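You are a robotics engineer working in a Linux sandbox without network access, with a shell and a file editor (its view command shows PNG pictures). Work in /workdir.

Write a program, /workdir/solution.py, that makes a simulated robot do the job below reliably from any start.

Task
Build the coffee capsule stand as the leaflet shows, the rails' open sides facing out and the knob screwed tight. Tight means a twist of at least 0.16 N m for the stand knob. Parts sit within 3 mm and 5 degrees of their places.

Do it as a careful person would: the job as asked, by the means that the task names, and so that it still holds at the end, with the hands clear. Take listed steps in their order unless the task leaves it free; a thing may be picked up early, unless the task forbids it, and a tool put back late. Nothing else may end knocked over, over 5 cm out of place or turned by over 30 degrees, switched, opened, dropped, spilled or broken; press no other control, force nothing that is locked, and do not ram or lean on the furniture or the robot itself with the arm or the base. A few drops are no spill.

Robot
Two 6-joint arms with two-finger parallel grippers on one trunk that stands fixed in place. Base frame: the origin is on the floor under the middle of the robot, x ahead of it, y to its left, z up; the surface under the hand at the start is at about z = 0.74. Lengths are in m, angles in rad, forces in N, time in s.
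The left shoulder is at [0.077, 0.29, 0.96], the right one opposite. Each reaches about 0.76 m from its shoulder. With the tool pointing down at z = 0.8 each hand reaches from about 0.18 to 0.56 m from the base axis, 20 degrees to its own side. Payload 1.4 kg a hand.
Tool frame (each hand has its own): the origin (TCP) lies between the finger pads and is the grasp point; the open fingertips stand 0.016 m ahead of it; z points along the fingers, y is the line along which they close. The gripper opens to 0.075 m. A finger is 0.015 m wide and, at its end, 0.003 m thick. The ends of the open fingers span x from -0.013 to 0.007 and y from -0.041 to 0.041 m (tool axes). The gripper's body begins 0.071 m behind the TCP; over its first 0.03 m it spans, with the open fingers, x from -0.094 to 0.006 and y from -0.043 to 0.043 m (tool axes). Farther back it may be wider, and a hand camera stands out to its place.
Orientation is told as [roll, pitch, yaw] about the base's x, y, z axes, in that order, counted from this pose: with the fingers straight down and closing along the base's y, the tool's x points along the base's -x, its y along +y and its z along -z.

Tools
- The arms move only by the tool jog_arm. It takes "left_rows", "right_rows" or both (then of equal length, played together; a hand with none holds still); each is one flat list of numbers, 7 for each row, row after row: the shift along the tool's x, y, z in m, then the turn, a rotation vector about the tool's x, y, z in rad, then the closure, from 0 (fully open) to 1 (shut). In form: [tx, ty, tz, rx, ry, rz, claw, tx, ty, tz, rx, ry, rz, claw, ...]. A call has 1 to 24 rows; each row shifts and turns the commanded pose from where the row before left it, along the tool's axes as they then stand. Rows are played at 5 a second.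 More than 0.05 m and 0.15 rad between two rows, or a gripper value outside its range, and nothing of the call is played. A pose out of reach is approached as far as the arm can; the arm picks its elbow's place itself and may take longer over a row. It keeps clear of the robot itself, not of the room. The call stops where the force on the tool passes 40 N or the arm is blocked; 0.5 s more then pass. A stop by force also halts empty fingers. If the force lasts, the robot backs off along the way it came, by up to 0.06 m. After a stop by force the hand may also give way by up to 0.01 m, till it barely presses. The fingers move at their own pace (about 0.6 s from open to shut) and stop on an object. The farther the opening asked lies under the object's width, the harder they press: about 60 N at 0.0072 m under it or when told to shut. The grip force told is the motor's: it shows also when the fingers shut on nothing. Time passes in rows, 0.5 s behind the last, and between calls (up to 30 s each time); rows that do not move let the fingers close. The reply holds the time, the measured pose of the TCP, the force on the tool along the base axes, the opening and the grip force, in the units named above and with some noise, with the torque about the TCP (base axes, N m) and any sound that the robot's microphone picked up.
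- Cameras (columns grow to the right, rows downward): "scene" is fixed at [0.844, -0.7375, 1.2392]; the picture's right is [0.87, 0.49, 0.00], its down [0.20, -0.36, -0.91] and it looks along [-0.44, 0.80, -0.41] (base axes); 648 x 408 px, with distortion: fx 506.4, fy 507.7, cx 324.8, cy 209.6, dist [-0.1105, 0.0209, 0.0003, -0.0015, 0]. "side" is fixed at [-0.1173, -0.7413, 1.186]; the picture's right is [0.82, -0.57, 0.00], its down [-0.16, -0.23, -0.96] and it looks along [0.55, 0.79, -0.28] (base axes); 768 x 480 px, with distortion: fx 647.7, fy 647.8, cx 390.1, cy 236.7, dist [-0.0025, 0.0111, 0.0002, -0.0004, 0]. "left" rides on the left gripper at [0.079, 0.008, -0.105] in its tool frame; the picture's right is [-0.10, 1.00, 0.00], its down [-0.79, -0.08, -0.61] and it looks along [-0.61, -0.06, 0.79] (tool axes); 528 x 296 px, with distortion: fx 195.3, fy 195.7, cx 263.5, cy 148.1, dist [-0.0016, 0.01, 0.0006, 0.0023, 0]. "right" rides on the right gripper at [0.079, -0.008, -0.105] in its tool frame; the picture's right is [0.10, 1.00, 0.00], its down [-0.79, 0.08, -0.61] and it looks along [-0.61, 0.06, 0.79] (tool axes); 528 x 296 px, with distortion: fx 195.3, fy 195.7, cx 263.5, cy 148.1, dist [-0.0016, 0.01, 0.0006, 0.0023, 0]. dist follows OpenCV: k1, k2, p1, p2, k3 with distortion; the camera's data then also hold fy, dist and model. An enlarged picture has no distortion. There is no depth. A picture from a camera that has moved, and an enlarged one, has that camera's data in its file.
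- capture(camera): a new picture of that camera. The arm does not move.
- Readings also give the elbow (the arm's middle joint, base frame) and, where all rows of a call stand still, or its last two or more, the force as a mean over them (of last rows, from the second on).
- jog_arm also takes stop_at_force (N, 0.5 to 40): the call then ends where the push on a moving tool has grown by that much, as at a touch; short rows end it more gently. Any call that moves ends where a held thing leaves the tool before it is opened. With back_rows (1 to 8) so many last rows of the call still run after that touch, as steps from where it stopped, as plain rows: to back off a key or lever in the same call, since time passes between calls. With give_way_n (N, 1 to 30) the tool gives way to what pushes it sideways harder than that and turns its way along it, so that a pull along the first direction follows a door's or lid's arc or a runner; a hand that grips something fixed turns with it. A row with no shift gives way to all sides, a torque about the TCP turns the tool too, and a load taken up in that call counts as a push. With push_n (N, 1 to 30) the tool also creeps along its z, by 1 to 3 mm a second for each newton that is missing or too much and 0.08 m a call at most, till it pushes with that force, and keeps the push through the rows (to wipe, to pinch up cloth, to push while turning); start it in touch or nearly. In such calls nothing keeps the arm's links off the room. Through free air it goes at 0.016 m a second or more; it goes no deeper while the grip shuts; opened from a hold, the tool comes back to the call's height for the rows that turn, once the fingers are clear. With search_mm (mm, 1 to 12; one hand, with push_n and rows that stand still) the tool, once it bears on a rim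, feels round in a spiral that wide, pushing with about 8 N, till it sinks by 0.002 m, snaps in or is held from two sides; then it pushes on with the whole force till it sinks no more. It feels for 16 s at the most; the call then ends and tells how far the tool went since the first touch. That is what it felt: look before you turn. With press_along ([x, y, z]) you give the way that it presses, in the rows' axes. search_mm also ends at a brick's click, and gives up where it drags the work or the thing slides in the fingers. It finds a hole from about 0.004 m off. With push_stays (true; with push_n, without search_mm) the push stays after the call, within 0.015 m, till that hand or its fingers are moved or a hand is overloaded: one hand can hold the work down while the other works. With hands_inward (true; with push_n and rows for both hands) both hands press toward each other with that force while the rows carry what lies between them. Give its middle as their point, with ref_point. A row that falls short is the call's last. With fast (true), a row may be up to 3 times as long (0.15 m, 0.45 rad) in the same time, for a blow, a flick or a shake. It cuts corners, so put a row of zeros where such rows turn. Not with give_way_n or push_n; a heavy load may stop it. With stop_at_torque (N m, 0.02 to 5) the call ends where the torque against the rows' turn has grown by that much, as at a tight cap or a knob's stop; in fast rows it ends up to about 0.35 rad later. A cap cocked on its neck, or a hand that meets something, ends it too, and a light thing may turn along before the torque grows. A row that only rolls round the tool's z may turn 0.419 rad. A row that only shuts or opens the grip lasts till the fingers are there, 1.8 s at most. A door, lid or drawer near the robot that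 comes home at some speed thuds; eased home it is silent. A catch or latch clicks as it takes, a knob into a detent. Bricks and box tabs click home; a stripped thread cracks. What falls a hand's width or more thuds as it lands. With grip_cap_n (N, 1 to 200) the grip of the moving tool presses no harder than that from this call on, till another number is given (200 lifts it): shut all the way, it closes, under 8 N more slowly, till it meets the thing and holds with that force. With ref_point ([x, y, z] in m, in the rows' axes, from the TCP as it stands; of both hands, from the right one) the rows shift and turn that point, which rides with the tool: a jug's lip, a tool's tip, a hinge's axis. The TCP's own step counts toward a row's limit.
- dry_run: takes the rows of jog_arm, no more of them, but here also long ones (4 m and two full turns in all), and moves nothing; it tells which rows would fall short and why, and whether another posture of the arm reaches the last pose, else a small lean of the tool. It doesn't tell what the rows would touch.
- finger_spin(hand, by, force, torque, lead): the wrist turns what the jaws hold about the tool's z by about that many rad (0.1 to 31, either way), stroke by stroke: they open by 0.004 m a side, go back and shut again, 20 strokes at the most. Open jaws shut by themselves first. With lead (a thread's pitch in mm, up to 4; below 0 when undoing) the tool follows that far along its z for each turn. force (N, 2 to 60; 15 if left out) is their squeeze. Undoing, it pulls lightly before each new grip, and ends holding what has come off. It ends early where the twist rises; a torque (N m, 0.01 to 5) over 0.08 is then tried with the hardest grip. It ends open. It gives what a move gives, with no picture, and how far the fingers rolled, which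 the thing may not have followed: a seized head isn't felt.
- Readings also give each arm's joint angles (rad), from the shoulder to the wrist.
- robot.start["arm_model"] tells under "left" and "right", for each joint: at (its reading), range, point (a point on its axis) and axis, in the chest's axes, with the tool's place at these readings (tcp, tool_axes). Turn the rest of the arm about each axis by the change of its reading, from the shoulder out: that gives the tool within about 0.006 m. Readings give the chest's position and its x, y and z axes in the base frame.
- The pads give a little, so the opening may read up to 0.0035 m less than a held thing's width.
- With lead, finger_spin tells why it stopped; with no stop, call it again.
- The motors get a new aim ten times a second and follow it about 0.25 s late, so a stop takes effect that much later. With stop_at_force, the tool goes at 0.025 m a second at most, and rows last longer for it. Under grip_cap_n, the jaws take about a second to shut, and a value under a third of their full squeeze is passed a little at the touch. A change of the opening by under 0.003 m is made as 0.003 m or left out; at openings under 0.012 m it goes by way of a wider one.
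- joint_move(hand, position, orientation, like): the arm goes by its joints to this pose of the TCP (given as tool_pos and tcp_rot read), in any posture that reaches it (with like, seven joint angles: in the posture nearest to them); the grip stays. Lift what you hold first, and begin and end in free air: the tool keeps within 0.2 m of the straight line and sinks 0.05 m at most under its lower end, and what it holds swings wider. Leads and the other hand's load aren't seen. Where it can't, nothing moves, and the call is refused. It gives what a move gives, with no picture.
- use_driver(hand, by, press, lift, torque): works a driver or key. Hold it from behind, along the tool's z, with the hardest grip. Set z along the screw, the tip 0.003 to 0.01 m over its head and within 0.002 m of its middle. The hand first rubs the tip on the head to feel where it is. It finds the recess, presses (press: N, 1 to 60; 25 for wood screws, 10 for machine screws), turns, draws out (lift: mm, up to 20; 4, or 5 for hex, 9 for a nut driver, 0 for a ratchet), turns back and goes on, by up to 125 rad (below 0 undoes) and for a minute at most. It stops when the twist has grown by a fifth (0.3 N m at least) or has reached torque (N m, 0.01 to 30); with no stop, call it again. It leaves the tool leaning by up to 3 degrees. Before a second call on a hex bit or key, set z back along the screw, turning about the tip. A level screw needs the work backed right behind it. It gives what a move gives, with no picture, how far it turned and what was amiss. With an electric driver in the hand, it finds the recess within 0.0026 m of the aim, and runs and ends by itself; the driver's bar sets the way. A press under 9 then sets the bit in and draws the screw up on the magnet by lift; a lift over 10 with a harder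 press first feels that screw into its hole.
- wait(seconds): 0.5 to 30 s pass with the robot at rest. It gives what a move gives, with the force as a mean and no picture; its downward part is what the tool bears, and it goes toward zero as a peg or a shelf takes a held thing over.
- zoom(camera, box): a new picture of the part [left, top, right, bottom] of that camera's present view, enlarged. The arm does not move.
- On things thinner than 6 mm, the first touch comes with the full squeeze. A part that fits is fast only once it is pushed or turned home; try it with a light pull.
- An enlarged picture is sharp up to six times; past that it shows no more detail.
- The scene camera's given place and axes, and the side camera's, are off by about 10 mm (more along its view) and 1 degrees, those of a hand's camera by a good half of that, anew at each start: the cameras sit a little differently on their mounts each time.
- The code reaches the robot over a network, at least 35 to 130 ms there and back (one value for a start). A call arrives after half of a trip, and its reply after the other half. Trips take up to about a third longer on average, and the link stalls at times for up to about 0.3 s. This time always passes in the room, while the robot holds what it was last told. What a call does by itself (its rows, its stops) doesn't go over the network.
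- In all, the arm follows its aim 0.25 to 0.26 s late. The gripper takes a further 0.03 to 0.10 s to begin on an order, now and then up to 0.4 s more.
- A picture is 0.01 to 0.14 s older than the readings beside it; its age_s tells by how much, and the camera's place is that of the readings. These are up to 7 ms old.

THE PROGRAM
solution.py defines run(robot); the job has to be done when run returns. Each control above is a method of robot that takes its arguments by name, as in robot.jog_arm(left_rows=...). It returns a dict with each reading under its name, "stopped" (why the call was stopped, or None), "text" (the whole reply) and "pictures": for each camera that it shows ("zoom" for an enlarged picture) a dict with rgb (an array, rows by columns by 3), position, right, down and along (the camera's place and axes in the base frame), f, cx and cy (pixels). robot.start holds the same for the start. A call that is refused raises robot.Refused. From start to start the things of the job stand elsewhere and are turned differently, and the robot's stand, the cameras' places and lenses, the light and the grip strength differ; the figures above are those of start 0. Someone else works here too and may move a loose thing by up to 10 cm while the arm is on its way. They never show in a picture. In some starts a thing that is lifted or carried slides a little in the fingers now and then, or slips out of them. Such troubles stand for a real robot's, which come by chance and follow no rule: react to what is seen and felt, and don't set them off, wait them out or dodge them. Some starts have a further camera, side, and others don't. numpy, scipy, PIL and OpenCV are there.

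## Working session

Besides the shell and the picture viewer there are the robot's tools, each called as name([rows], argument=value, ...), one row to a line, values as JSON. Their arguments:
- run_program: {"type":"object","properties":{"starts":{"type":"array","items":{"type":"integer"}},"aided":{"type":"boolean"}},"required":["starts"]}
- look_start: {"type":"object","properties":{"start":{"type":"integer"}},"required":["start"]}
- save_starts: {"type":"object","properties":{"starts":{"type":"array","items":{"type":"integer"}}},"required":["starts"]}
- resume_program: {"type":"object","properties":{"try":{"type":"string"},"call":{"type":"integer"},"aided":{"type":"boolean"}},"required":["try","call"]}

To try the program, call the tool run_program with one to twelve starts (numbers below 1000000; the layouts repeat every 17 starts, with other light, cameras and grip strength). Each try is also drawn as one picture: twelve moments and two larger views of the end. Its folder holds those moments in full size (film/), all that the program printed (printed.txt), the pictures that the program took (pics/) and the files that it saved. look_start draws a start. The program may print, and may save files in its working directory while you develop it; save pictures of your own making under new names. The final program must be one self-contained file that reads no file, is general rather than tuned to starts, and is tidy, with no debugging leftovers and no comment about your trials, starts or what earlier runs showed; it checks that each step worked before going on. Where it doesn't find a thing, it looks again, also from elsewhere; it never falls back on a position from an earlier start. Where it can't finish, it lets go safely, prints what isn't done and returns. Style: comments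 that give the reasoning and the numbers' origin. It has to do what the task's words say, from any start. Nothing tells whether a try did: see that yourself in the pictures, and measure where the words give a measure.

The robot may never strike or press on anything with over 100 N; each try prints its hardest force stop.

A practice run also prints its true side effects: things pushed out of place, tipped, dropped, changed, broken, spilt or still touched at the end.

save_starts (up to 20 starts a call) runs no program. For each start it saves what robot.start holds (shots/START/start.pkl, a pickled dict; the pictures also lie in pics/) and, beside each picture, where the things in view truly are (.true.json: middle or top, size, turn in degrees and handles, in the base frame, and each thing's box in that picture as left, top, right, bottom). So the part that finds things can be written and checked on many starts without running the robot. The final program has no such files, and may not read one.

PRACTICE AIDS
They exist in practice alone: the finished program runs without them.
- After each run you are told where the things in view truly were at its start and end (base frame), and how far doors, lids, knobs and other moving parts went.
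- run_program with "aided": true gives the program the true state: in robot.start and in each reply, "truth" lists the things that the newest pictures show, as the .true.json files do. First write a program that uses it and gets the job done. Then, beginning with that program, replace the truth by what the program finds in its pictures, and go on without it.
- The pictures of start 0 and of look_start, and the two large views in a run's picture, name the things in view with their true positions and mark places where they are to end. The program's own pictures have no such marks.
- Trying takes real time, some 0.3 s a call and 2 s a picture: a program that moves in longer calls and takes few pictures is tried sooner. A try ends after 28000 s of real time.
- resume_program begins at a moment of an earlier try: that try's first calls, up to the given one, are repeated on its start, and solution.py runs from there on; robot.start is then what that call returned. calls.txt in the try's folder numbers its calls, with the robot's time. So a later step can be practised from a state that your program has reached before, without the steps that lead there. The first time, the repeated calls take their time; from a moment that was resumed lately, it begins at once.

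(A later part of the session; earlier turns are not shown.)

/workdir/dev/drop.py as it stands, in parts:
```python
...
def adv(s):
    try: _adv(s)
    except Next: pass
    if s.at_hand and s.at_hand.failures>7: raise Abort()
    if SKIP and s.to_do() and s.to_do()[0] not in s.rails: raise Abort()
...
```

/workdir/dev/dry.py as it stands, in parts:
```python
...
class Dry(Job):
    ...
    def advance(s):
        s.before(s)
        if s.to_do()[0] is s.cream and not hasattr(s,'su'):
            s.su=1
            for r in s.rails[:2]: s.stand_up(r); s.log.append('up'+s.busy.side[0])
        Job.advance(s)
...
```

```bash
cd /workdir; cat > lg3 <<'EOF'
#!/bin/bash
# lg3 RUN [from] : only the events of recoveries
/workdir/lg $1 400 | awk -F'[][]' -v a=${2:-0} '$2+0>=a || !/^ *\[/' | grep "DROP\|TROUBLE\|search\|NOT FOUND\|shove\|swivel\|landing\|inspect rail\|Stopped\|ABORT" | grep -v "TROUBLE dropped" | sed 's/<advance.*//;s/<adv.*//;s/\[ /[/g;s/\.[0-9]* / /g;s/search //;s/TROUBLE /!/;s/the rail is not where it should be/notwhere/;s/-> .*//' | cut -c1-${3:-90} | tr '\n' ';'; echo
EOF
chmod +x lg3; for s in 10 12 8; do echo == $s; ./lg3 032_start$s 150; done
```

```text
== 10
[239] inspect rail [362 41 844.1] tilt 2 yaw 2 ;[254] DROP lift rail [19 -171 88.7] ;[275] rail [327 -133 772.4] tilt 90 yaw 84 (54s);[294] DROP travel 2 rail [-58 -207 123.6] ;[336] rail [400 -158 770.2] tilt 89 yaw 149 (126s);[353] DROP travel 6 rail [8 -140 142.9] ;[441] rail [479 -108 768.4] tilt 96 yaw 157 (311s);[447] !notwhere sight<grasp<make_reachable<mount;[524] rail [332 -134 773.6] tilt 75 yaw 2 (233s);[539] landing [0 120 5.4] tilt 91 in hand 135 ;[561] rail [406 165 756.5] tilt 89 yaw 151 (72s);[577] landing [-150 -270 16.1] tilt 101 in hand 136 (3s);[597] rail [256 -229 756.2] tilt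 90 yaw -6 (57s);[605] !notwhere sight<grasp<make_reachable<mount;[692] rail [329 -134 771.6] tilt 90 yaw 110 (258s);[707] landing [-150 180 67.7] tilt 0 in hand 65 ;[724] swivel lean 39 pad [-7 -0 45.1] ;[832] inspect rail [362 44 845.1] tilt 2 yaw 1 ;[845] landing [-150 180 67.7] tilt 0 in hand 55 ;[861] swivel lean 38 pad [-8 -0 47.9] (2s);[928] inspect rail [364 41 845.9] tilt 0 yaw 2 ;[942] landing [-150 150 8.2] tilt 90 in hand -55 ;[1055] rail lost (284s);[1055] NOT FOUND rail;ABORT;
== 12
[237] inspect rail [417 2 843.9] tilt 2 yaw -7 ;[253] DROP travel 2 rail [8 -130 119.6] ;[269] rail [499 -115 762.5] tilt 89 yaw -77 (51s);[288] DROP travel 3 rail [-52 -174 102.1] ;[318] rail [434 -166 767.5] tilt 90 yaw 131 (96s);[332] DROP lift rail [19 -269 91 ] ;[355] rail [549 -274 761.1] tilt 97 yaw -177 (76s);[369] landing [-90 120 4.] tilt 90 in hand 115 ;[410] rail [369 116 756.2] tilt 90 yaw 180 (110s);[415] !notwhere sight<grasp<make_reachable<mount;[436] rail [415 -179 768.1] tilt 89 yaw 124 (59s);[449] landing [-150 -150 5.1] tilt 91 in hand 135 ;[479] rail [309 -149 756 ] tilt 89 yaw 160 (77s);[493] landing [-150 180 67.6] tilt 0 in hand 75 ;[521] swivel lean 38 pad [-6 -0 45.3] ;[597] inspect rail [418 3 844.8] tilt 2 yaw -7 ;[610] landing [-150 180 67.6] tilt 0 in hand 75 ;[638] swivel lean 38 pad [-7 -0 23.8] (2s);[678] !the right arm stopped: stopped in row 6 (right hand): the held thing left the tool;;[694] rail [479 -184 789.8] tilt 90 yaw -1 (42s);[708] landing [-150 180 67.7] tilt 0 in hand 55 ;[723] swivel lean 39 pad [-7 -0 47.9] ;[798] inspect rail [419 1 845.8] tilt 0 yaw -8 ;[814] shove  ;[845] rail [440 -181 766 ] tilt 90 yaw 176 (111s);[858] landing [-150 60 7.6] tilt 90 in hand 95 ;[930] rail [306 58 759.6] tilt 89 yaw -39 (147s);[944] landing [-120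 30 67.7] tilt 0 in hand -45 ;[967] !the right arm stopped: stopped in row 9 (right hand): the held thing left the tool;;[972] !the black disc is not where it should be sight<sight_stand<inspect<recover<build;[987] rail [375 -9 801.7] tilt 50 yaw 174 (66s);[1005] landing [-150 -120 67.6] tilt 0 in hand -45 ;[1057] swivel lean 32 pad [0 -0 29.3] (3s);ABORT;
== 8
[158] DROP travel 3 black disc [-66 175 109.9] ;[168] black disc [436 193 752.2] tilt 0 yaw -3 (8s);[236] DROP travel 2 rail [-55 -56 138.3] ;[250] rail [440 -75 778 ] tilt 90 yaw -0 (33s);[268] DROP travel 3 rail [-62 -80 140.3] ;[362] rail lost (240s);[362] NOT FOUND rail;[380] DROP travel 3 rail [-63 -132 147 ] ;[401] rail [499 -221 767.9] tilt 89 yaw -74 (68s);[418] DROP travel 2 rail [-10 -160 126.8] ;[440] rail [515 -172 794.7] tilt 71 yaw -0 (103s);[452] landing [-150 -30 4.1] tilt 90 in hand 116 ;[477] rail [367 -68 756.3] tilt 90 yaw -55 (68s);[490] landing [-120 270 67.6] tilt 0 in hand 75 ;[520] swivel lean 40 pad [-6 -0 46.3] (2s);[603] inspect rail [475 -32 843.7] tilt 2 yaw -11 ;[607] !notwhere sight<shove<make_reachable<mount;[624] rail [432 -70 778.9] tilt 90 yaw -4 (65s);Stopped, as the rail is nowhere to be seen Not done: rail, rail, cream disc, knob;
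```

```bash
cd /workdir && ls && ls dev && wc -l dev/[a-h]_*.py && ls runs | tail -20
```

```text
__pycache__
dev
dryall
lg
lg2
lg3
mont.py
peek.py
pics
rng
runs
shots
solution.py
start0
tools_truth.py
v
a_geom.py
b_shapes.py
c_vision.py
cal.pkl
d_arm.py
dbg.py
drop.py
dry.py
drydrop.py
drynear.py
e_bench.py
ed.py
f_find.py
g_hands.py
h_job.py
k0.py
lint.py
mk.sh
old12
old13
rep.py
show.py
t1.py
t10.py
t11.py
t12.py
t13.py
t14.py
t15.py
t16.py
t17.py
t18.py
t19.py
t2.py
t3.py
t4.py
t5.py
t6.py
t7.py
t8.py
t9.py
x1.py
x2.py
x3.py
x4.py
x5.py
x6.py
xs.py
    91 dev/a_geom.py
   233 dev/b_shapes.py
   257 dev/c_vision.py
   288 dev/d_arm.py
   272 dev/e_bench.py
   245 dev/f_find.py
   473 dev/g_hands.py
   496 dev/h_job.py
  2355 total
029_start118
029_start119
029_start120
029_start121
029_start122
029_start124
030_start115
030_start119
030_start120
030_start53
031_start115
031_start120
031_start53
031_start61
032_start10
032_start12
032_start13
032_start2
032_start4
032_start8
```

```bash
cd /workdir/dev && cat a_geom.py b_shapes.py
```

```text
"""Builds the coffee capsule stand: bearing, black disc, four rails, cream disc and knob.

The fits leave about 0.5 mm, while the arms' readings are off by millimetres and degrees. So all
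is measured with the hand cameras, by fitting models of the parts to the pictures: the hand
against the board, each part where it lies, and the part in the fingers together with its seat.
Each part is looked at again once it is in. After any mishap the hand is emptied, the stand is
checked, and the part is looked for afresh.

Lengths are in m and angles in rad unless said otherwise; a pose is a 4 x 4 matrix.
"""

import contextlib
import functools
import heapq
import itertools

import cv2
import numpy as np
from numpy.linalg import inv
from scipy.optimize import least_squares
from scipy.spatial import ConvexHull, KDTree
from scipy.spatial.transform import Rotation

MM = 0.001
DEG = np.pi / 180
UP = np.array([0.0, 0.0, 1.0])
END_FOR_END = np.diag([1.0, -1.0, -1.0, 1.0])       # half a turn about x, which leaves a rail as it is


# ---------------------------------------------------------------------------
# Rigid motions
# ---------------------------------------------------------------------------

def rot(vector):
    return cv2.Rodrigues(np.asarray(vector, float))[0]


def rotvec(R):
    return Rotation.from_matrix(R).as_rotvec()


def frame(place=(0, 0, 0), R=np.eye(3)):
    T = np.eye(4)
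    T[:3, :3], T[:3, 3] = R, place
    return T


def upright(place, yaw=0.0):
    return frame(place, rot([0, 0, yaw]))


def apply(T, points):
    return np.asarray(points, float) @ T[:3, :3].T + T[:3, 3]


def nudged(T, step):
    """T shifted by step[:3] and turned about its own origin by step[3:], in outer axes."""
    return frame(T[:3, 3] + step[:3], rot(step[3:]) @ T[:3, :3])


def offset(A, B):
    """The step that nudges A to B."""
    return np.r_[B[:3, 3] - A[:3, 3], rotvec(B[:3, :3] @ A[:3, :3].T)]


def raised(T, height):
    return frame(height * UP) @ T


def norm(v):
    return np.linalg.norm(v, axis=-1)


def unit(v):
    return v / np.maximum(norm(v), 1e-12)[..., None]


def wrap(angle, period=2 * np.pi):
    return (angle + period / 2) % period - period / 2


def bearing_of(v):
    return np.arctan2(v[1], v[0])


def level(angle):
    return np.array([np.cos(angle), np.sin(angle), 0.0])


def tilt_of(T):
    return np.arccos(np.clip(T[2, 2], -1, 1))


# ---------------------------------------------------------------------------
# Shapes: what the parts look like, in mm, measured in enlarged pictures
# ---------------------------------------------------------------------------

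class Shape:
    """Edges that show in a picture, and convex solids that hide what is behind them."""

    def __init__(self, spacing=0.7, channels=(1, 1, 1)):
        self.spacing, self.channels = spacing * MM, np.array(channels, np.float32)
        self.points, self.tangents = np.zeros((0, 3)), np.zeros((0, 3))
        self.labels = np.zeros(0, int)
        self.barrels, self.crests, self.solids = [], [], []

    def _edge(self, points, tangents):
        self.labels = np.r_[self.labels, np.full(len(points), self.labels.max(initial=-1) + 1)]
        self.points = np.vstack([self.points, points])
        self.tangents = np.vstack([self.tangents, np.broadcast_to(tangents, points.shape)])

    def line(self, *corners):
        for a, b in itertools.pairwise(np.array(corners, float) * MM):
            n = max(2, int(norm(b - a) / self.spacing))
            self._edge(a + np.outer((np.arange(n) + 1) / (n + 1), b - a), unit(b - a))

    def loop(self, outline, z):
        self.line(*[(x, y, z) for x, y in [*outline, outline[0]]])

    def circle(self, radius, z):
        a = np.linspace(0, 2 * np.pi, int(2 * np.pi * radius * MM / self.spacing), endpoint=False)
        self._edge(np.c_[radius * np.cos(a), radius * np.sin(a), z + 0 * a] * MM,
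                   np.c_[-np.sin(a), np.cos(a), 0 * a])

    def barrel(self, radius, z0, z1):
        """A round flank: its outline depends on where it is seen from."""
        self.barrels.append((radius * MM, np.arange((z0 + 0.5) * MM, z1 * MM, self.spacing)))

    def crest(self, radius, z):
        """A blunt rim: only its far side shows, against the background, and not from above."""
        self.crests.append((radius * MM, z * MM))

    def solid(self, corners):
        corners = np.array(corners, float) * MM
        planes = np.unique(ConvexHull(corners).equations.round(7), axis=0)
        self.solids.append((planes, corners))

    def block(self, outline, z0, z1):
        self.solid([(x, y, z) for x, y in outline for z in (z0, z1)])

    def prism(self, outline, z0, z1):
        self.block(outline, z0, z1)
        self.loop(outline, z0)
        self.loop(outline, z1)
        for x, y in outline:
            self.line((x, y, z0), (x, y, z1))

    def edges_from(self, eye):
        points, tangents, labels = [self.points], [self.tangents], [self.labels]
        for (radius, z), side in itertools.product(self.barrels, (-1, 1)):
            if norm(eye[:2]) > 1.2 * radius:
                a = bearing_of(eye) + side * np.arccos(radius / norm(eye[:2]))
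                points.append(radius * level(a) + np.outer(z, UP))
                tangents.append(np.tile(UP, (len(z), 1)))
                labels.append(np.full(len(z), 500 + len(labels)))
        for radius, z in self.crests if abs(eye[2]) < 1.2 * norm(eye[:2]) else ():
            a = bearing_of(-eye) + np.arange(-1, 1, self.spacing / radius)
            points.append(np.c_[radius * np.cos(a), radius * np.sin(a), z + 0 * a])
            tangents.append(np.c_[-np.sin(a), np.cos(a), 0 * a])
            labels.append(np.full(len(a), 500 + len(labels)))
        return np.vstack(points), np.vstack(tangents), np.concatenate(labels)

    def hides(self, eye, points, skin):
        """Which sight lines pass through a solid that is grown by skin."""
        hidden = np.zeros(len(points), bool)
        rays = points - eye
        aims = unit(rays)
        for planes, corners in self.solids:
            middle = corners.mean(0)
            near = norm(np.cross(aims, middle - eye)) < norm(corners - middle).max() + abs(skin)
            near &= ~hidden
            if near.any():
                height = planes[:, :3] @ eye + planes[:, 3] - skin
                rate = rays[near] @ planes[:, :3].T + 1e-13
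                t = -height / rate
                enters = np.where(rate < 0, t, 0).max(1)
                leaves = np.where(rate > 0, t, 1).min(1)
                hidden[near] = np.maximum(enters, 0) < np.minimum(leaves, 1)
        return hidden

    def distance(self, points):
        """A lower bound of the distance to the solids; below 0 inside."""
        return np.min([(points @ p[:, :3].T + p[:, 3]).max(-1) for p, _ in self.solids], axis=0)

    def cloud(self):
        """Points about 9 mm apart all over the solids, so that the 10 mm rod can't slip through."""
        cloud = []
        for _, corners in self.solids:
            for a, b, c in corners[ConvexHull(corners).simplices]:
                n = int(norm(np.array([a - b, b - c, c - a])).max() / 0.007) + 1
                i, j = np.tril_indices(n + 1)
                cloud.append(a + np.outer((i - j) / n, b - a) + np.outer(j / n, c - a))
        cloud = np.vstack([corners for _, corners in self.solids] + cloud)
        return cloud[np.unique((cloud / 0.009).round(), axis=0, return_index=True)[1]]

    def radius(self):
        return max(norm(corners).max() for _, corners in self.solids)


def oblong(x0, x1, y0, y1):
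    return [(x0, y0), (x1, y0), (x1, y1), (x0, y1)]


def polygon(radius, sides=20):
    a = (np.arange(sides) + 0.5) * 2 * np.pi / sides
    return list(zip(radius * np.cos(a), radius * np.sin(a)))


MAT = (-186, 126, -346, 346)        # the green mat's edges, from the rod
OCTAGON = polygon(62 / np.cos(np.pi / 8), 8)    # a disc's outline


def mat_shape():
    # In red alone the wooden rim looks like the table, so that one sharp edge is left.
    s = Shape(2, channels=(1.7, 0, 0))
    s.loop(oblong(*MAT), 0)
    return s


def foot_shape():
    s = Shape()
    for radius, z in ((60, 2), (60, 12), (5, 16), (5, 176.2), (2, 186.3)):
        s.circle(radius, z)
    s.barrel(5, 16, 176)
    s.block(polygon(60, 32), 0, 12)
    s.block(polygon(5, 12), 12, 176.2)
    s.block(polygon(3, 8), 176, 185.3)
    return s


def holder_shape():
    s = Shape(1)
    s.prism(oblong(-13.9, 13.9, -29.9, 29.9), 0, 11.8)
    return s


def rail_shape():
    """Origin: midway between the tabs. The open side faces -x."""
    s = Shape()
    half = 57.5
    section = [(3.9, 25.9), (-7.4, 25.9), (-7.4, 19.6), (-4.5, 19.6), (-4.5, 23), (0, 23)]
    section += [(x, -y) for x, y in reversed(section)]
    wide, narrow = oblong(-4, 4, -14, 14), oblong(-2.25, 2.25, -12.25, 12.25)
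    s.block(oblong(0, 3.9, -25.9, 25.9), -half, half)
    for side in (-1, 1):
        s.block(oblong(-7.4, 3.9, 19.6 * side, 25.9 * side), -half, half)
        for x, y in section[:3]:
            s.line((x, y * side, -half), (x, y * side, half))
        s.loop(section, half * side)
        s.prism(wide, half * side, 64.6 * side)
        s.loop(narrow, 67.6 * side)
        s.solid([(*c, 64.6 * side) for c in wide] + [(*c, 67.6 * side) for c in narrow])
    return s


def disc_shape():
    """Origin: the middle of the underside. The slots lie across +-x and +-y."""
    s = Shape()
    s.prism(OCTAGON, 0, 10.8)
    for k in range(4):
        turn = rot([0, 0, k * np.pi / 2])[:2, :2]
        s.loop([turn @ c for c in oblong(35.5, 44.5, -14.5, 14.5)], 10.8)
    for radius, z in ((15, 10.8), (15, 24.9), (5.4, 24.9)):
        s.circle(radius, z)
    s.barrel(15, 10.8, 24.9)
    s.block(polygon(15), 10, 24.9)
    return s


def ring_shape():
    s = Shape(0.4)
    for radius, z in ((16, 0), (16, 3.1), (16, 5.9), (16, 9), (5.4, 9)):
        s.circle(radius, z)
    s.block(polygon(16), 0, 9)
    return s


def knob_shape():
    s = Shape(0.4)
    s.circle(14, 0)
    s.circle(14, 17.9)
    s.barrel(14.2, 0, 17.9)
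    s.crest(9, 21.95)
    s.solid([(*c, z) for r, z in ((14, 0), (14, 17.9), (9, 21.95)) for c in polygon(r)])
    return s


@functools.cache
def hand_shape(opening):
    """In the tool's frame. The outline of the fingers serves to find the camera's mount."""
    s = Shape(0.5)
    for side in (-1, 1):
        def at(x, thickness, z):
            return x, side * (opening / 2 + thickness), z
        s.line(at(6.5, 2.55, 15), at(6.5, 7.45, -11.8), at(6.5, 15, -30))
        s.line(at(-6.85, 0.1, 15), at(-22.8, 0.3, -4), at(-39.6, 1.6, -24))
        s.line(at(5.5, 0.1, 16), at(-5, 0.1, 16))
        s.line(at(6, 0.2, 15.8), at(6, 1.7, 15.8))
        sections = [(-6, 2.4, 16), (-30, 7.5, -12), (-70, 26, -50), (-94, 28, -58)]
        for pair in itertools.pairwise(sections):
            s.solid([at(x, t, z) for back, thickness, z in pair for x in (back, 6.5) for t in (0, thickness)])
    s.block(oblong(-95, 7, -opening / 2 - 30, opening / 2 + 30), -71, -52)
    s.block(oblong(-95, 7, -45, 45), -102, -57)
    return s


def wrist_shape():
    """In the tool's frame: the wrist, the camera's bar and the camera."""
    s = Shape()
    s.block([(x - 44, y) for x, y in polygon(34, 8)], -200, -100)
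    s.block(oblong(-20, 85, -12, 12), -128, -110)
    s.block(oblong(70, 108, -23, 23), -135, -96)
    return s


@functools.cache
def link_shapes():
    """The forearm's lower half, and the link after it with its motor. Each ends at z = 0."""
    forearm, knuckle = Shape(), Shape()
    forearm.block(polygon(38, 8), -120, 30)
    knuckle.block(oblong(-95, -25, -32, 32), -60, 32)
    return forearm, knuckle
```

```bash
cd /workdir/dev && cat c_vision.py
```

```text
# ---------------------------------------------------------------------------
# Seeing: poses are found by laying the shapes' edges on the pictures' edges
# ---------------------------------------------------------------------------

class Body:
    """A shape at a pose, which may ride on another body."""

    def __init__(self, name, shape, local=None, parent=None, skin=-0.1 * MM):
        self.name, self.shape, self.local, self.parent, self.skin = name, shape, local, parent, skin

    @property
    def pose(self):
        return self.local if self.parent is None else self.parent.pose @ self.local

    @property
    def place(self):
        return self.pose[:3, 3]

    @property
    def known(self):
        return self.local is not None and (self.parent is None or self.parent.known)

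    def put(self, pose, parent=None):
        self.parent = parent
        self.local = pose if parent is None else inv(parent.pose) @ pose

    def rides_on(self, other):
        return self is other or (self.parent is not None and self.parent.rides_on(other))


class View:
    """An undistorted picture, and the camera (a Body) that took it."""

    def __init__(self, picture, camera):
        self.camera, self.rgb = camera, picture["rgb"]
        self.f, self.centre = picture["f"], np.array([picture["cx"], picture["cy"]]) - 0.5
        self.size, self.covers = np.array(self.rgb.shape[1::-1]), []

    def freeze(self, hand):
        """Keeps the view valid when the hand that bears the camera moves on."""
        self.camera = Body("camera", None, self.camera.pose)
        self.covers = [Body("hand", hand.shape, hand.pose, skin=hand.skin)]

    def tones(self):
        # The root evens out the contrast of edges on dark and on bright parts.
        return cv2.GaussianBlur(16 * np.sqrt(self.rgb.astype(np.float32) + 6), (0, 0), 0.7)

    def project(self, points):
        c = apply(inv(self.camera.pose), points)
        return self.centre + self.f * c[..., :2] / np.maximum(c[..., 2:], 1e-4)

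    def inside(self, pixels, margin=2):
        return ((pixels >= margin) & (pixels <= self.size - 1 - margin)).all(-1)

    def rays(self, pixels):
        """Directions in the camera's axes."""
        xy = (np.asarray(pixels, float) - self.centre) / self.f
        return np.concatenate([xy, np.ones_like(xy[..., :1])], axis=-1)

    def uncovered(self, bodies):
        """An image that is 0 on the bodies and right beside them, and 1 elsewhere."""
        image = np.ones(self.rgb.shape[:2], np.float32)
        for body in bodies:
            for _, corners in body.shape.solids:
                points = apply(body.pose, corners)
                if apply(inv(self.camera.pose), points)[:, 2].min() > 0.01:
                    hull = cv2.convexHull(self.project(points).astype(np.int32))
                    cv2.polylines(cv2.fillConvexPoly(image, hull, 0), [hull], True, 0, 7)
        return image

    def edge_maps(self, covering=(), explained=()):
        """For each of 8 directions, how clear (0 to 1) an edge runs within a pixel of each place.

        Left out is all that the covering bodies take up, and the edges of explained traces.
        """
        gx, gy = (cv2.Sobel(self.tones, cv2.CV_32F, *d, scale=1 / 8) for d in ((1, 0), (0, 1)))
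        xx, xy, yy = ((a * b).sum(-1) for a, b in ((gx, gx), (gx, gy), (gy, gy)))
        strength = np.hypot(xx - yy, 2 * xy)
        clear = strength / (cv2.dilate(strength, np.ones((3, 3))) + 12 + 4 * np.median(strength))
        clear *= self.uncovered(covering)
        turn = np.arctan2(2 * xy, xx - yy) - np.arange(8)[:, None, None] * np.pi / 4
        maps = np.array([cv2.dilate(m, np.ones((3, 3))) for m in clear * np.maximum(np.cos(turn), 0) ** 3])
        for trace in explained:
            trace.project()
            for k, (u, v) in zip(trace.directions(), trace.pixels.round().astype(int)):
                maps[np.arange(k - 1, k + 2) % 8, v - 3:v + 4, u - 3:u + 4] = 0
        maps[:, [0, -1]] = maps[:, :, [0, -1]] = 0
        return maps.astype(np.float32)

    def edge_odds(self):
        """Edge maps for several allowances (px), less what a hit by chance would earn thereabouts."""
        maps, odds = self.edge_maps(), {}
        for allowance in (1, 2, 3, 5):
            wide = [cv2.dilate(m, np.ones((2 * allowance - 1,) * 2)) for m in maps]
            odds[allowance] = np.array([cv2.blur(m, (3, 3)) - 0.7 * cv2.blur(m, (41, 41)) for m in wide])
        return odds

    def hidden(self, points, bodies):
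        hidden = np.zeros(len(points), bool)
        for body in [*bodies, *self.covers]:
            back, rest = inv(body.pose), ~hidden
            hidden[rest] = body.shape.hides(apply(back, self.camera.place),
                                            apply(back, points[rest]), body.skin)
        return hidden

    def shows(self, points, bodies):
        """Nearly all of the points are in the frame, and the bodies hide less than half."""
        return self.inside(self.project(points)).mean() > 0.8 and self.hidden(points, bodies).mean() < 0.45


def sample(image, pixels):
    flat = pixels.reshape(-1, 2).astype(np.float32)
    grid = np.resize(flat, (len(flat) // 1024 + 1, 1024, 2))    # remap limits each side's length
    values = cv2.remap(image, grid, None, cv2.INTER_LINEAR, borderMode=cv2.BORDER_REPLICATE)
    return values.reshape(-1, *image.shape[2:])[:len(flat)].reshape(pixels.shape[:-1] + image.shape[2:])


class Trace:
    """The edges of one body that one view should show, thinned to a point every few pixels."""

    def __init__(self, view, body, scene, every=4):
        self.view, self.body = view, body
        points, tangents, labels = body.shape.edges_from(apply(inv(body.pose), view.camera.place))
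        world = apply(body.pose, points)
        pixels = view.project(world)
        keep = np.flatnonzero(view.inside(pixels, 4))
        cells = (pixels[keep] // every).astype(int) @ [1, 1000] + labels[keep] * 1000000
        keep = keep[np.sort(np.unique(cells, return_index=True)[1])]
        keep = keep[~view.hidden(world[keep], scene)]
        self.points, self.tangents, self.labels = points[keep], tangents[keep], labels[keep]

    def project(self):
        T = self.body.pose
        self.world = apply(T, self.points)
        self.pixels = self.view.project(self.world)
        self.along = unit(self.view.project(apply(T, self.points + 1e-4 * self.tangents)) - self.pixels)
        self.across = self.along[:, ::-1] * [1, -1]

    def importance(self):
        """Short edges count nearly like long ones, or a rail that slid along itself would pass."""
        _, edge, lengths = np.unique(self.labels, return_inverse=True, return_counts=True)
        return np.minimum(1, 12 / lengths[edge]) ** 0.75

    def directions(self):
        return (np.arctan2(self.across[:, 1], self.across[:, 0]) * 8 / np.pi).round().astype(int) % 8

    def support(self, maps, poses):
        """How well the edge maps bear the trace out, for each of many poses of the body."""
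        if len(self.points) < 12:
            return np.zeros(len(poses))
        self.project()
        weights = np.cumsum(self.importance())
        some = np.unique(np.searchsorted(weights, np.linspace(0, weights[-1], 80)))
        seen = np.float32(inv(self.view.camera.pose) @ poses).transpose(1, 0, 2)
        x, y, z = seen[:3] @ np.float32(np.c_[self.points[some], np.ones(len(some))].T)
        scale = self.view.f / np.maximum(z, 1e-3)
        u, v = (np.clip(c * scale + (middle + 0.5), 0, size - 1).astype(int)
                for c, middle, size in zip((x, y), self.view.centre, self.view.size))
        return maps[self.directions()[some], v, u].mean(1)

    def match(self, reach):
        """For each point, the most likely picture edge within reach (px) across it."""
        self.project()
        step = max(0.5, reach / 16)
        s = np.arange(-int(reach / step) - 3, int(reach / step) + 4) * step
        line = self.pixels[:, None] + s[:, None] * self.across[:, None]
        profile = sum(sample(self.view.tones, line + k * self.along[:, None]) for k in (-1.5, 0, 1.5)) / 3
        slope = norm((profile[:, 2:] - profile[:, :-2]) * self.body.shape.channels) / (2 * step)
        before, here, after, s = slope[:, :-2], slope[:, 1:-1], slope[:, 2:], s[2:-2]
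        peak = (here >= before) & (here > after) & (here > 2.5)
        merit = peak * here / (here + 10) * np.exp(-(s / reach) ** 2)
        at = np.arange(len(merit)), merit.argmax(1)
        bend = np.minimum(before[at] - 2 * here[at] + after[at], -1e-6)
        self.miss = s[at[1]] + step * np.clip(0.5 * (before[at] - after[at]) / bend, -0.5, 0.5)
        self.found = self.pixels + self.miss[:, None] * self.across
        self.weight = peak[at] * here[at] ** 2 / (here[at] ** 2 + 36)

    def gradient(self):
        """How many pixels each point moves across its edge for a metre along each base axis."""
        camera = self.view.camera.pose
        c = apply(inv(camera), self.world)
        g = np.c_[self.across, -(self.across * c[:, :2]).sum(1) / c[:, 2]] * self.view.f / c[:, 2:]
        return g @ camera[:3, :3].T

    def hits(self):
        return (np.abs(self.miss) < 1.3) & (self.weight > 0.2)

    def variety(self):
        """0 if the edges met are all parallel, as they are on any stripes; at most 0.5."""
        weights = self.importance() * self.hits()
        return np.linalg.eigvalsh((self.across.T * weights) @ self.across)[0] / weights.sum()


def fit(views, bodies, scene, free, reaches):
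    """Moves the free bodies till the edges of `bodies` lie on those in the views.

    free maps a body to (expected pose, spread): six standard deviations of a step from that
    pose, in its parent's axes. Returns the traces, which tell how well the edges were met.
    """
    order = list(free)
    stiffness = np.concatenate([np.asarray(free[b][1], float) ** -2 for b in order])
    for k, reach in enumerate(reaches):
        if k % 2 == 0:
            traces = [Trace(v, b, scene) for v in views for b in bodies]
            traces = [t for t in traces if len(t.points) > 2]
        for t in traces:
            t.match(reach)
        for _ in range(3):
            H = np.diag(stiffness)
            pull = stiffness * np.concatenate([offset(b.local, free[b][0]) for b in order])
            for t in traces:
                t.project()
                t.miss = ((t.found - t.pixels) * t.across).sum(1)
                g, J = t.gradient(), np.zeros((len(t.miss), len(pull)))
                for i, b in enumerate(order):
                    sign = t.body.rides_on(b) - t.view.camera.rides_on(b)
                    if sign:
                        axes = sign * (np.eye(3) if b.parent is None else b.parent.pose[:3, :3])
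                        J[:, 6 * i:6 * i + 6] = np.c_[g @ axes, np.cross(t.world - b.place, g) @ axes]
                w = t.weight / (1 + (t.miss / (0.45 * reach)) ** 2) ** 2
                H += J.T @ (w[:, None] * J)
                pull += J.T @ (w * t.miss)
            for b, step in zip(order, np.linalg.solve(H, pull).reshape(-1, 6)):
                b.local = nudged(b.local, step)
    return traces


def seek(views, part, scene, doubt):
    """Moves the part to its likeliest pose within some times doubt, a spread as in fit.

    fit alone may settle on the wrong one of several parallel edges. Here poses are drawn at
    random and the best of them are bred on, with ever less allowance for a miss.
    """
    rng, traces = np.random.default_rng(0), [Trace(view, part, scene) for view in views]
    pivot = part.pose @ inv(part.local) @ frame(apply(part.local, part.grip))
    draws = rng.standard_normal((6000, 6)) * rng.choice([0.3, 1, 2, 3], (6000, 1))
    for allowance in (5, 3, 2, 1, 1):
        moves = np.tile(np.eye(4), (len(draws), 1, 1))
        moves[:, :3, 3] = draws[:, :3] * doubt[:3]
        moves[:, :3, :3] = Rotation.from_rotvec(draws[:, 3:] * doubt[3:]).as_matrix()
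        poses = pivot @ moves @ (inv(pivot) @ part.pose)
        # Log odds: neighbouring edge points are not independent, and the prior has long tails.
        odds = sum(min(t.importance().sum() / 2, 80) * t.support(t.view.edge_odds[allowance], poses) for t in traces)
        best = np.argsort(5 * np.log1p((draws ** 2).sum(1) / 4) - odds)[:50]
        scatter = 0.1 * allowance * np.linspace(0, 1.5, 40)[:, None, None]
        draws = (draws[best] + scatter * rng.standard_normal((40, 50, 6))).reshape(-1, 6)
    part.put(poses[best[0]], part.parent)


def share_met(traces, body=None):
    """The share of the traced edges, or of one body's, that the pictures show."""
    traces = [t for t in traces if body in (None, t.body)]
    return sum(t.importance() @ t.hits() for t in traces) / max(10, sum(t.importance().sum() for t in traces))
```

```bash
cd /workdir/dev && cat d_arm.py
```

```text
# ---------------------------------------------------------------------------
# One arm: its reach, the error of its readings, and its motions
# ---------------------------------------------------------------------------

class Trouble(Exception):
    """A step did not work out."""


class Hopeless(Exception):
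    """Trying again would not help."""


FINGERS_DOWN = np.diag([-1.0, 1.0, -1.0])
WIDE_OPEN = 75                      # mm
PAD = np.array([0, 0, 11 * MM])     # where the fingers bear: 5 mm short of their ends


def attitude(heading, lean):
    """Jaws level, the fingers leaning from straight down toward heading."""
    return rot([0, 0, heading]) @ rot([0, -lean, 0]) @ FINGERS_DOWN


def heading_of(T):
    return bearing_of(T[:3, 1]) - np.pi / 2


def lean_of(T):
    return np.arctan2(T[:3, 2] @ level(heading_of(T)), -T[2, 2])


def steps(A, B, shift, turn):
    """Poses on the straight way from A (left out) to B, at most shift and turn apart."""
    d = offset(A, B)
    n = int(max(norm(d[:3]) / shift, norm(d[3:]) / turn)) + 1
    return [nudged(A, d * i / n) for i in range(1, n + 1)]


def camera_pose(picture):
    u, _, vt = np.linalg.svd(np.array([picture["right"], picture["down"], picture["along"]]).T)
    return frame(picture["position"], u @ vt)


class Linkage:
    """The arm in closed form: a turret, three parallel hinges, a side hinge and a roll."""

    STIFFNESS = np.array([80, 80, 80, 10, 10, 10])      # N m a rad, from the sag under a known load

    def __init__(self, model, chest):
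        used = [0, 1, 3, 4, 5, 6]       # the model's third joint is a dummy
        point, axis = np.array(model["point"])[used] + chest, np.array(model["axis"])[used]
        at, self.ranges = np.array(model["at"])[used], np.array(model["range"])[used]
        wrist = point[4] + axis[4] * ((point[5] - point[4]) @ axis[4])
        tool = frame(np.add(model["tcp"], chest), np.array(model["tool_axes"]).T)
        self.wrist = apply(inv(tool), wrist)
        self.base = np.r_[point[0, :2], point[1, 2]]
        self.stand_off = norm(point[1] - self.base)
        self.upper, self.fore, self.palm = norm(np.array([point[2], point[3], wrist]) - point[1:4])
        self.zero = 0
        self.zero = at - self.solve(tool)[0]
        # The side hinge's and the roll's ranges are even about their middles: no sign is needed.
        self.zero[[0, 4, 5]] = 0, self.ranges[4].mean(), 0

    def solve(self, T):
        """Joint angles, the length (m) that the arm has to spare, and the joints' points and axes."""
        wrist, x, z = apply(T, self.wrist), T[:3, 0], T[:3, 2]
        turret = bearing_of(wrist - self.base)
        out, across = level(turret), level(turret + np.pi / 2)
        palm = np.arctan2(z @ out, z[2]) % (2 * np.pi)
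        side_axis = np.cos(palm) * out - np.sin(palm) * UP
        shoulder = self.base + self.stand_off * out
        hinge = wrist - self.palm * (np.sin(palm) * out + np.cos(palm) * UP)
        ahead, above = (hinge - shoulder) @ out, hinge[2] - shoulder[2]
        span, a, b = np.hypot(ahead, above), self.upper, self.fore
        bend = np.arccos(np.clip((span ** 2 - a * a - b * b) / (2 * a * b), -1, 1))
        upper = np.arctan2(ahead, above) - np.arctan2(b * np.sin(bend), a + b * np.cos(bend))
        elbow = shoulder + a * (np.sin(upper) * out + np.cos(upper) * UP)
        angles = np.array([turret, upper, bend, palm - upper - bend, np.arcsin(z @ across),
                           np.arctan2(-side_axis @ T[:3, 1], side_axis @ x)]) + self.zero
        return (angles, a + b - span, np.array([self.base, shoulder, elbow, hinge, wrist, wrist]),
                np.array([UP, across, across, across, side_axis, z]))

    def slack(self, T):
        """How far (m) the pose is inside the arm's reach; a joint's spare turn counts at 0.2 m."""
        angles, spare, _, _ = self.solve(T)
        turn = min((angles - self.ranges[:, 0]).min(), (self.ranges[:, 1] - angles).min())
        return min(spare, 0.2 * turn)

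    def bulk(self, T):
        """Points all over the two links behind the wrist, which don't roll with the tool."""
        _, _, points, axes = self.solve(T)
        return np.vstack([apply(frame(end, np.c_[np.cross(axes[1], z), axes[1], z]), shape.cloud)
                          for shape, end, z in zip(link_shapes(), points[3:5], unit(points[3:5] - points[2:4]))])

    def pressing(self, T, push):
        """The aim for which fingers that are held at T push straight down (N).

        An aim straight under T would not do: the soft wrist would push as hard outward as down.
        """
        _, _, points, axes = self.solve(T)
        torques = (axes * np.cross(apply(T, PAD) - points, -push * UP)).sum(1)
        for point, turn in zip(points[::-1], (axes * (torques / self.STIFFNESS)[:, None])[::-1]):
            T = frame(point, rot(turn)) @ frame(-point) @ T
        return T


class ReadingError:
    """Where the tool truly is, given where it is read: a Gaussian process over sightings.

    The error is mostly that of joints whose zero is off, the wrist's by the most. Smooth
    terms in posture and in time take up the rest (sag, play).
    """

    JOINTS = np.array([0.7, 0.8, 1.0, 2.5, 2.0, 2.5]) * DEG
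    TOOL = np.array([1.5 * MM, 1 * MM, 3 * MM] + [0.6 * DEG] * 3)
    BASE = np.array([8 * MM] * 3 + [0.2 * DEG] * 3)
    REST = np.array([0.7 * MM] * 3 + [0.2 * DEG] * 3)

    def __init__(self, linkage):
        self.linkage = linkage
        self.features, self.angles, self.errors = np.zeros((0, 18)), np.zeros((0, 6)), np.zeros(0)
        self.inverse = np.zeros((0, 0))
        # The place is true to some millimetres amid the work, however the joints are off.
        self.usual = 0
        self.usual = np.diag([1, 1, 1, 0, 0, 0]) @ self._joint_effects(
            frame([0.38, linkage.base[1] / 3, 0.9], FINGERS_DOWN))[1]

    def _joint_effects(self, T):
        angles, _, points, axes = self.linkage.solve(T)
        return angles, np.vstack([np.cross(axes, T[:3, 3] - points).T, axes.T]) - self.usual

    def _describe(self, T):
        angles, effects = self._joint_effects(T)
        return angles, np.c_[effects * self.JOINTS, np.kron(np.eye(2), T[:3, :3]) * self.TOOL,
                             np.diag(self.BASE)]

    def _kernel(self, angles, features, index):
        apart = norm(angles[:, None] - self.angles)
        since = np.abs(index[:, None] - np.arange(len(self.angles)))
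        likeness = np.exp(-(apart / 0.6) ** 2) + 0.4 * np.exp(-apart / 0.3 - since / 3)
        return features @ self.features.T + np.kron(likeness, np.diag(self.REST ** 2))

    def learn(self, read, true):
        angles, features = self._describe(read)
        self.angles = np.vstack([self.angles, angles])[-60:]
        self.features = np.vstack([self.features, features])[-360:]
        self.errors = np.r_[self.errors, offset(read, true)][-360:]
        n = len(self.angles)
        noise = np.diag(np.tile((0.3 * self.REST) ** 2, n))
        self.inverse = np.linalg.inv(self._kernel(self.angles, self.features, np.arange(n)) + noise)

    def at(self, read):
        """The step from the read pose to the true one, and its standard deviations."""
        angles, features = self._describe(read)
        k = self._kernel(angles[None], features, np.array([len(self.angles) - 1]))
        gain = k @ self.inverse
        variance = (features ** 2).sum(1) + 1.8 * self.REST ** 2 - (gain * k).sum(1)
        return gain @ self.errors, np.sqrt(variance)


class Arm:
    """All poses that an Arm takes and gives are true ones, unless they are called read or aim."""

    def __init__(self, robot, side):
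        self.robot, self.side, self.reply = robot, side, robot.start
        self.sign = 1 if side == "left" else -1
        self.linkage = Linkage(robot.start["arm_model"][side], np.array(robot.start["chest position"]))
        self.error = ReadingError(self.linkage)
        self.aim, self.gap, self.load = self.read, WIDE_OPEN, None
        self.lens = robot.start["pictures"][side]
        self.hand = Body(side + " hand", hand_shape(WIDE_OPEN), self.read, skin=1 * MM)
        self.wrist = Body(side + " wrist", wrist_shape(), frame(), self.hand)
        self.told_mount = inv(self.read) @ camera_pose(self.lens)
        self.camera = Body(side + " camera", None, self.told_mount, self.hand)
        self.mat_colour = None

    def value(self, name):
        return np.array(self.reply[f"{self.side}_{name}"])

    @property
    def read(self):
        turn = Rotation.from_euler("xyz", self.value("tcp_rot")).as_matrix()
        return frame(self.value("tool_pos"), turn @ FINGERS_DOWN)

    @property
    def pose(self):
        return self.hand.local

    @property
    def opening(self):
        return float(self.value("grip_width")) / MM

    @property
    def holding(self):
        """The opening reads up to 3.5 mm under the width of what is held."""
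        return self.load is not None and -4.5 < self.opening - self.load.width < 2.5

    @property
    def lead(self):
        """From the tool to its aim. Each mm beyond the friction's 3 presses with about 0.3 N."""
        return offset(self.read, self.aim)

    def toward(self, place):
        return bearing_of(place - self.linkage.base)

    def reading_for(self, T):
        read = nudged(T, -self.error.at(T)[0])
        return nudged(T, -self.error.at(read)[0])

    def slack(self, T):
        return self.linkage.slack(nudged(T, -self.error.at(T)[0]))

    def call(self, control, **arguments):
        try:
            return control(**arguments)
        except self.robot.Refused as refusal:
            raise Trouble(f"the robot refused: {refusal}") from refusal

    def play(self, aims, **options):
        for first in range(0, len(aims), 24):
            way, rows = [self.aim, *aims[first:first + 24]], []
            for step in (inv(A) @ B for A, B in itertools.pairwise(way)):
                rows += [*step[:3, 3], *rotvec(step[:3, :3]), 1 - self.gap / WIDE_OPEN]
            self.reply = self.call(self.robot.jog_arm, **{self.side + "_rows": [float(v) for v in rows]}, **options)
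            self.aim = self.read if self.reply["stopped"] else way[-1]
            self.hand.local = nudged(self.read, self.error.at(self.read)[0])
            self.hand.shape = hand_shape(round(self.opening))
            if self.reply["stopped"]:
                raise Trouble(f"the {self.side} arm stopped: {self.reply['stopped']}")

    def move(self, *poses, speed=0.18, rest=1):
        """Straight through the poses, at speed (m/s); rest is the number of still rows at the end."""
        aims, last = [], nudged(self.aim, self.error.at(self.aim)[0])
        for pose in poses:
            aims += [self.reading_for(T) for T in steps(last, pose, speed / 5, 0.135)]
            last = pose
        self.play(aims + aims[-1:] * rest)

    def shift(self, step, rest=0):
        """Nudges the aim, which keeps whatever lead it has over the joints' friction."""
        aims = steps(self.aim, nudged(self.aim, np.r_[step, 0, 0, 0][:6]), 0.01, 0.06)
        self.play(aims + aims[-1:] * rest)

    def settle(self, T, point=(0, 0, 0), across=0.7 * MM, height=1.5 * MM):
        """Friction leaves the tool short of its aim: add what is missing till it is at T.

        The joints stick and slip by about 1 mm, so the limits, which hold for the given
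        point of the tool, are eased try by try.
        """
        for ease in np.linspace(1, 2, 12):
            miss, off = offset(self.pose, T), apply(T, point) - apply(self.pose, point)
            if max(norm(off[:2]) / across, abs(off[2]) / height, norm(miss[3:]) / (0.8 * DEG)) < ease:
                return
            if norm(self.lead[:3]) > 0.022:     # about 6 N: twice what friction and a load account for
                self.relax()
                raise Trouble(f"something is in the {self.side} hand's way")
            self.shift(0.8 * miss)

    def wriggle(self, aim, radius):
        """Draws a star about an aim at which the load just touches, while the push grows to 2 N."""
        star = [nudged(aim, np.r_[radius * np.sin(k * np.pi / 3) * level(k * np.pi / 17),
                                  0, 0, 4 * radius * np.sin(k * np.pi / 8)]) for k in range(1, 49)]
        self.play([self.linkage.pressing(T, push) for T, push in zip(star, np.linspace(0, 2, 48))])

    def relax(self):
        """Takes back the aim's lead, so that the hand neither presses nor springs off."""
        self.shift(offset(self.aim, self.read))

    def grip(self, gap, force=200):
        """Sets the opening (mm); shut on a thing, the fingers press with force (N) at most."""
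        if gap != self.gap or gap == 0:
            self.gap = gap
            self.play([self.aim] * 2, grip_cap_n=force)

    def picture(self, points=None):
        """The whole view, or one enlarged about the points as far as it stays sharp (6 times)."""
        size = np.array(self.lens["rgb"].shape[1::-1], float)
        middle, part = size / 2, 1.0
        if points is not None:
            c = apply(inv(self.camera.pose), points)
            pixels = [self.lens["cx"], self.lens["cy"]] + self.lens["f"] * c[:, :2] / np.maximum(c[:, 2:], 0.01)
            low, high = np.clip(pixels.min(0) - 7, 0, size), np.clip(pixels.max(0) + 7, 0, size)
            part = np.clip(((high - low) / size).max(), 1 / 6, 1)
            middle = np.clip((low + high) / 2, part * size / 2, size - part * size / 2)
        box = np.clip([middle - part * size / 2, middle + part * size / 2], 0, size)
        reply = self.call(self.robot.zoom, camera=self.side, box=[float(v) for v in box.ravel()])
        return View(reply["pictures"]["zoom"], self.camera)
```

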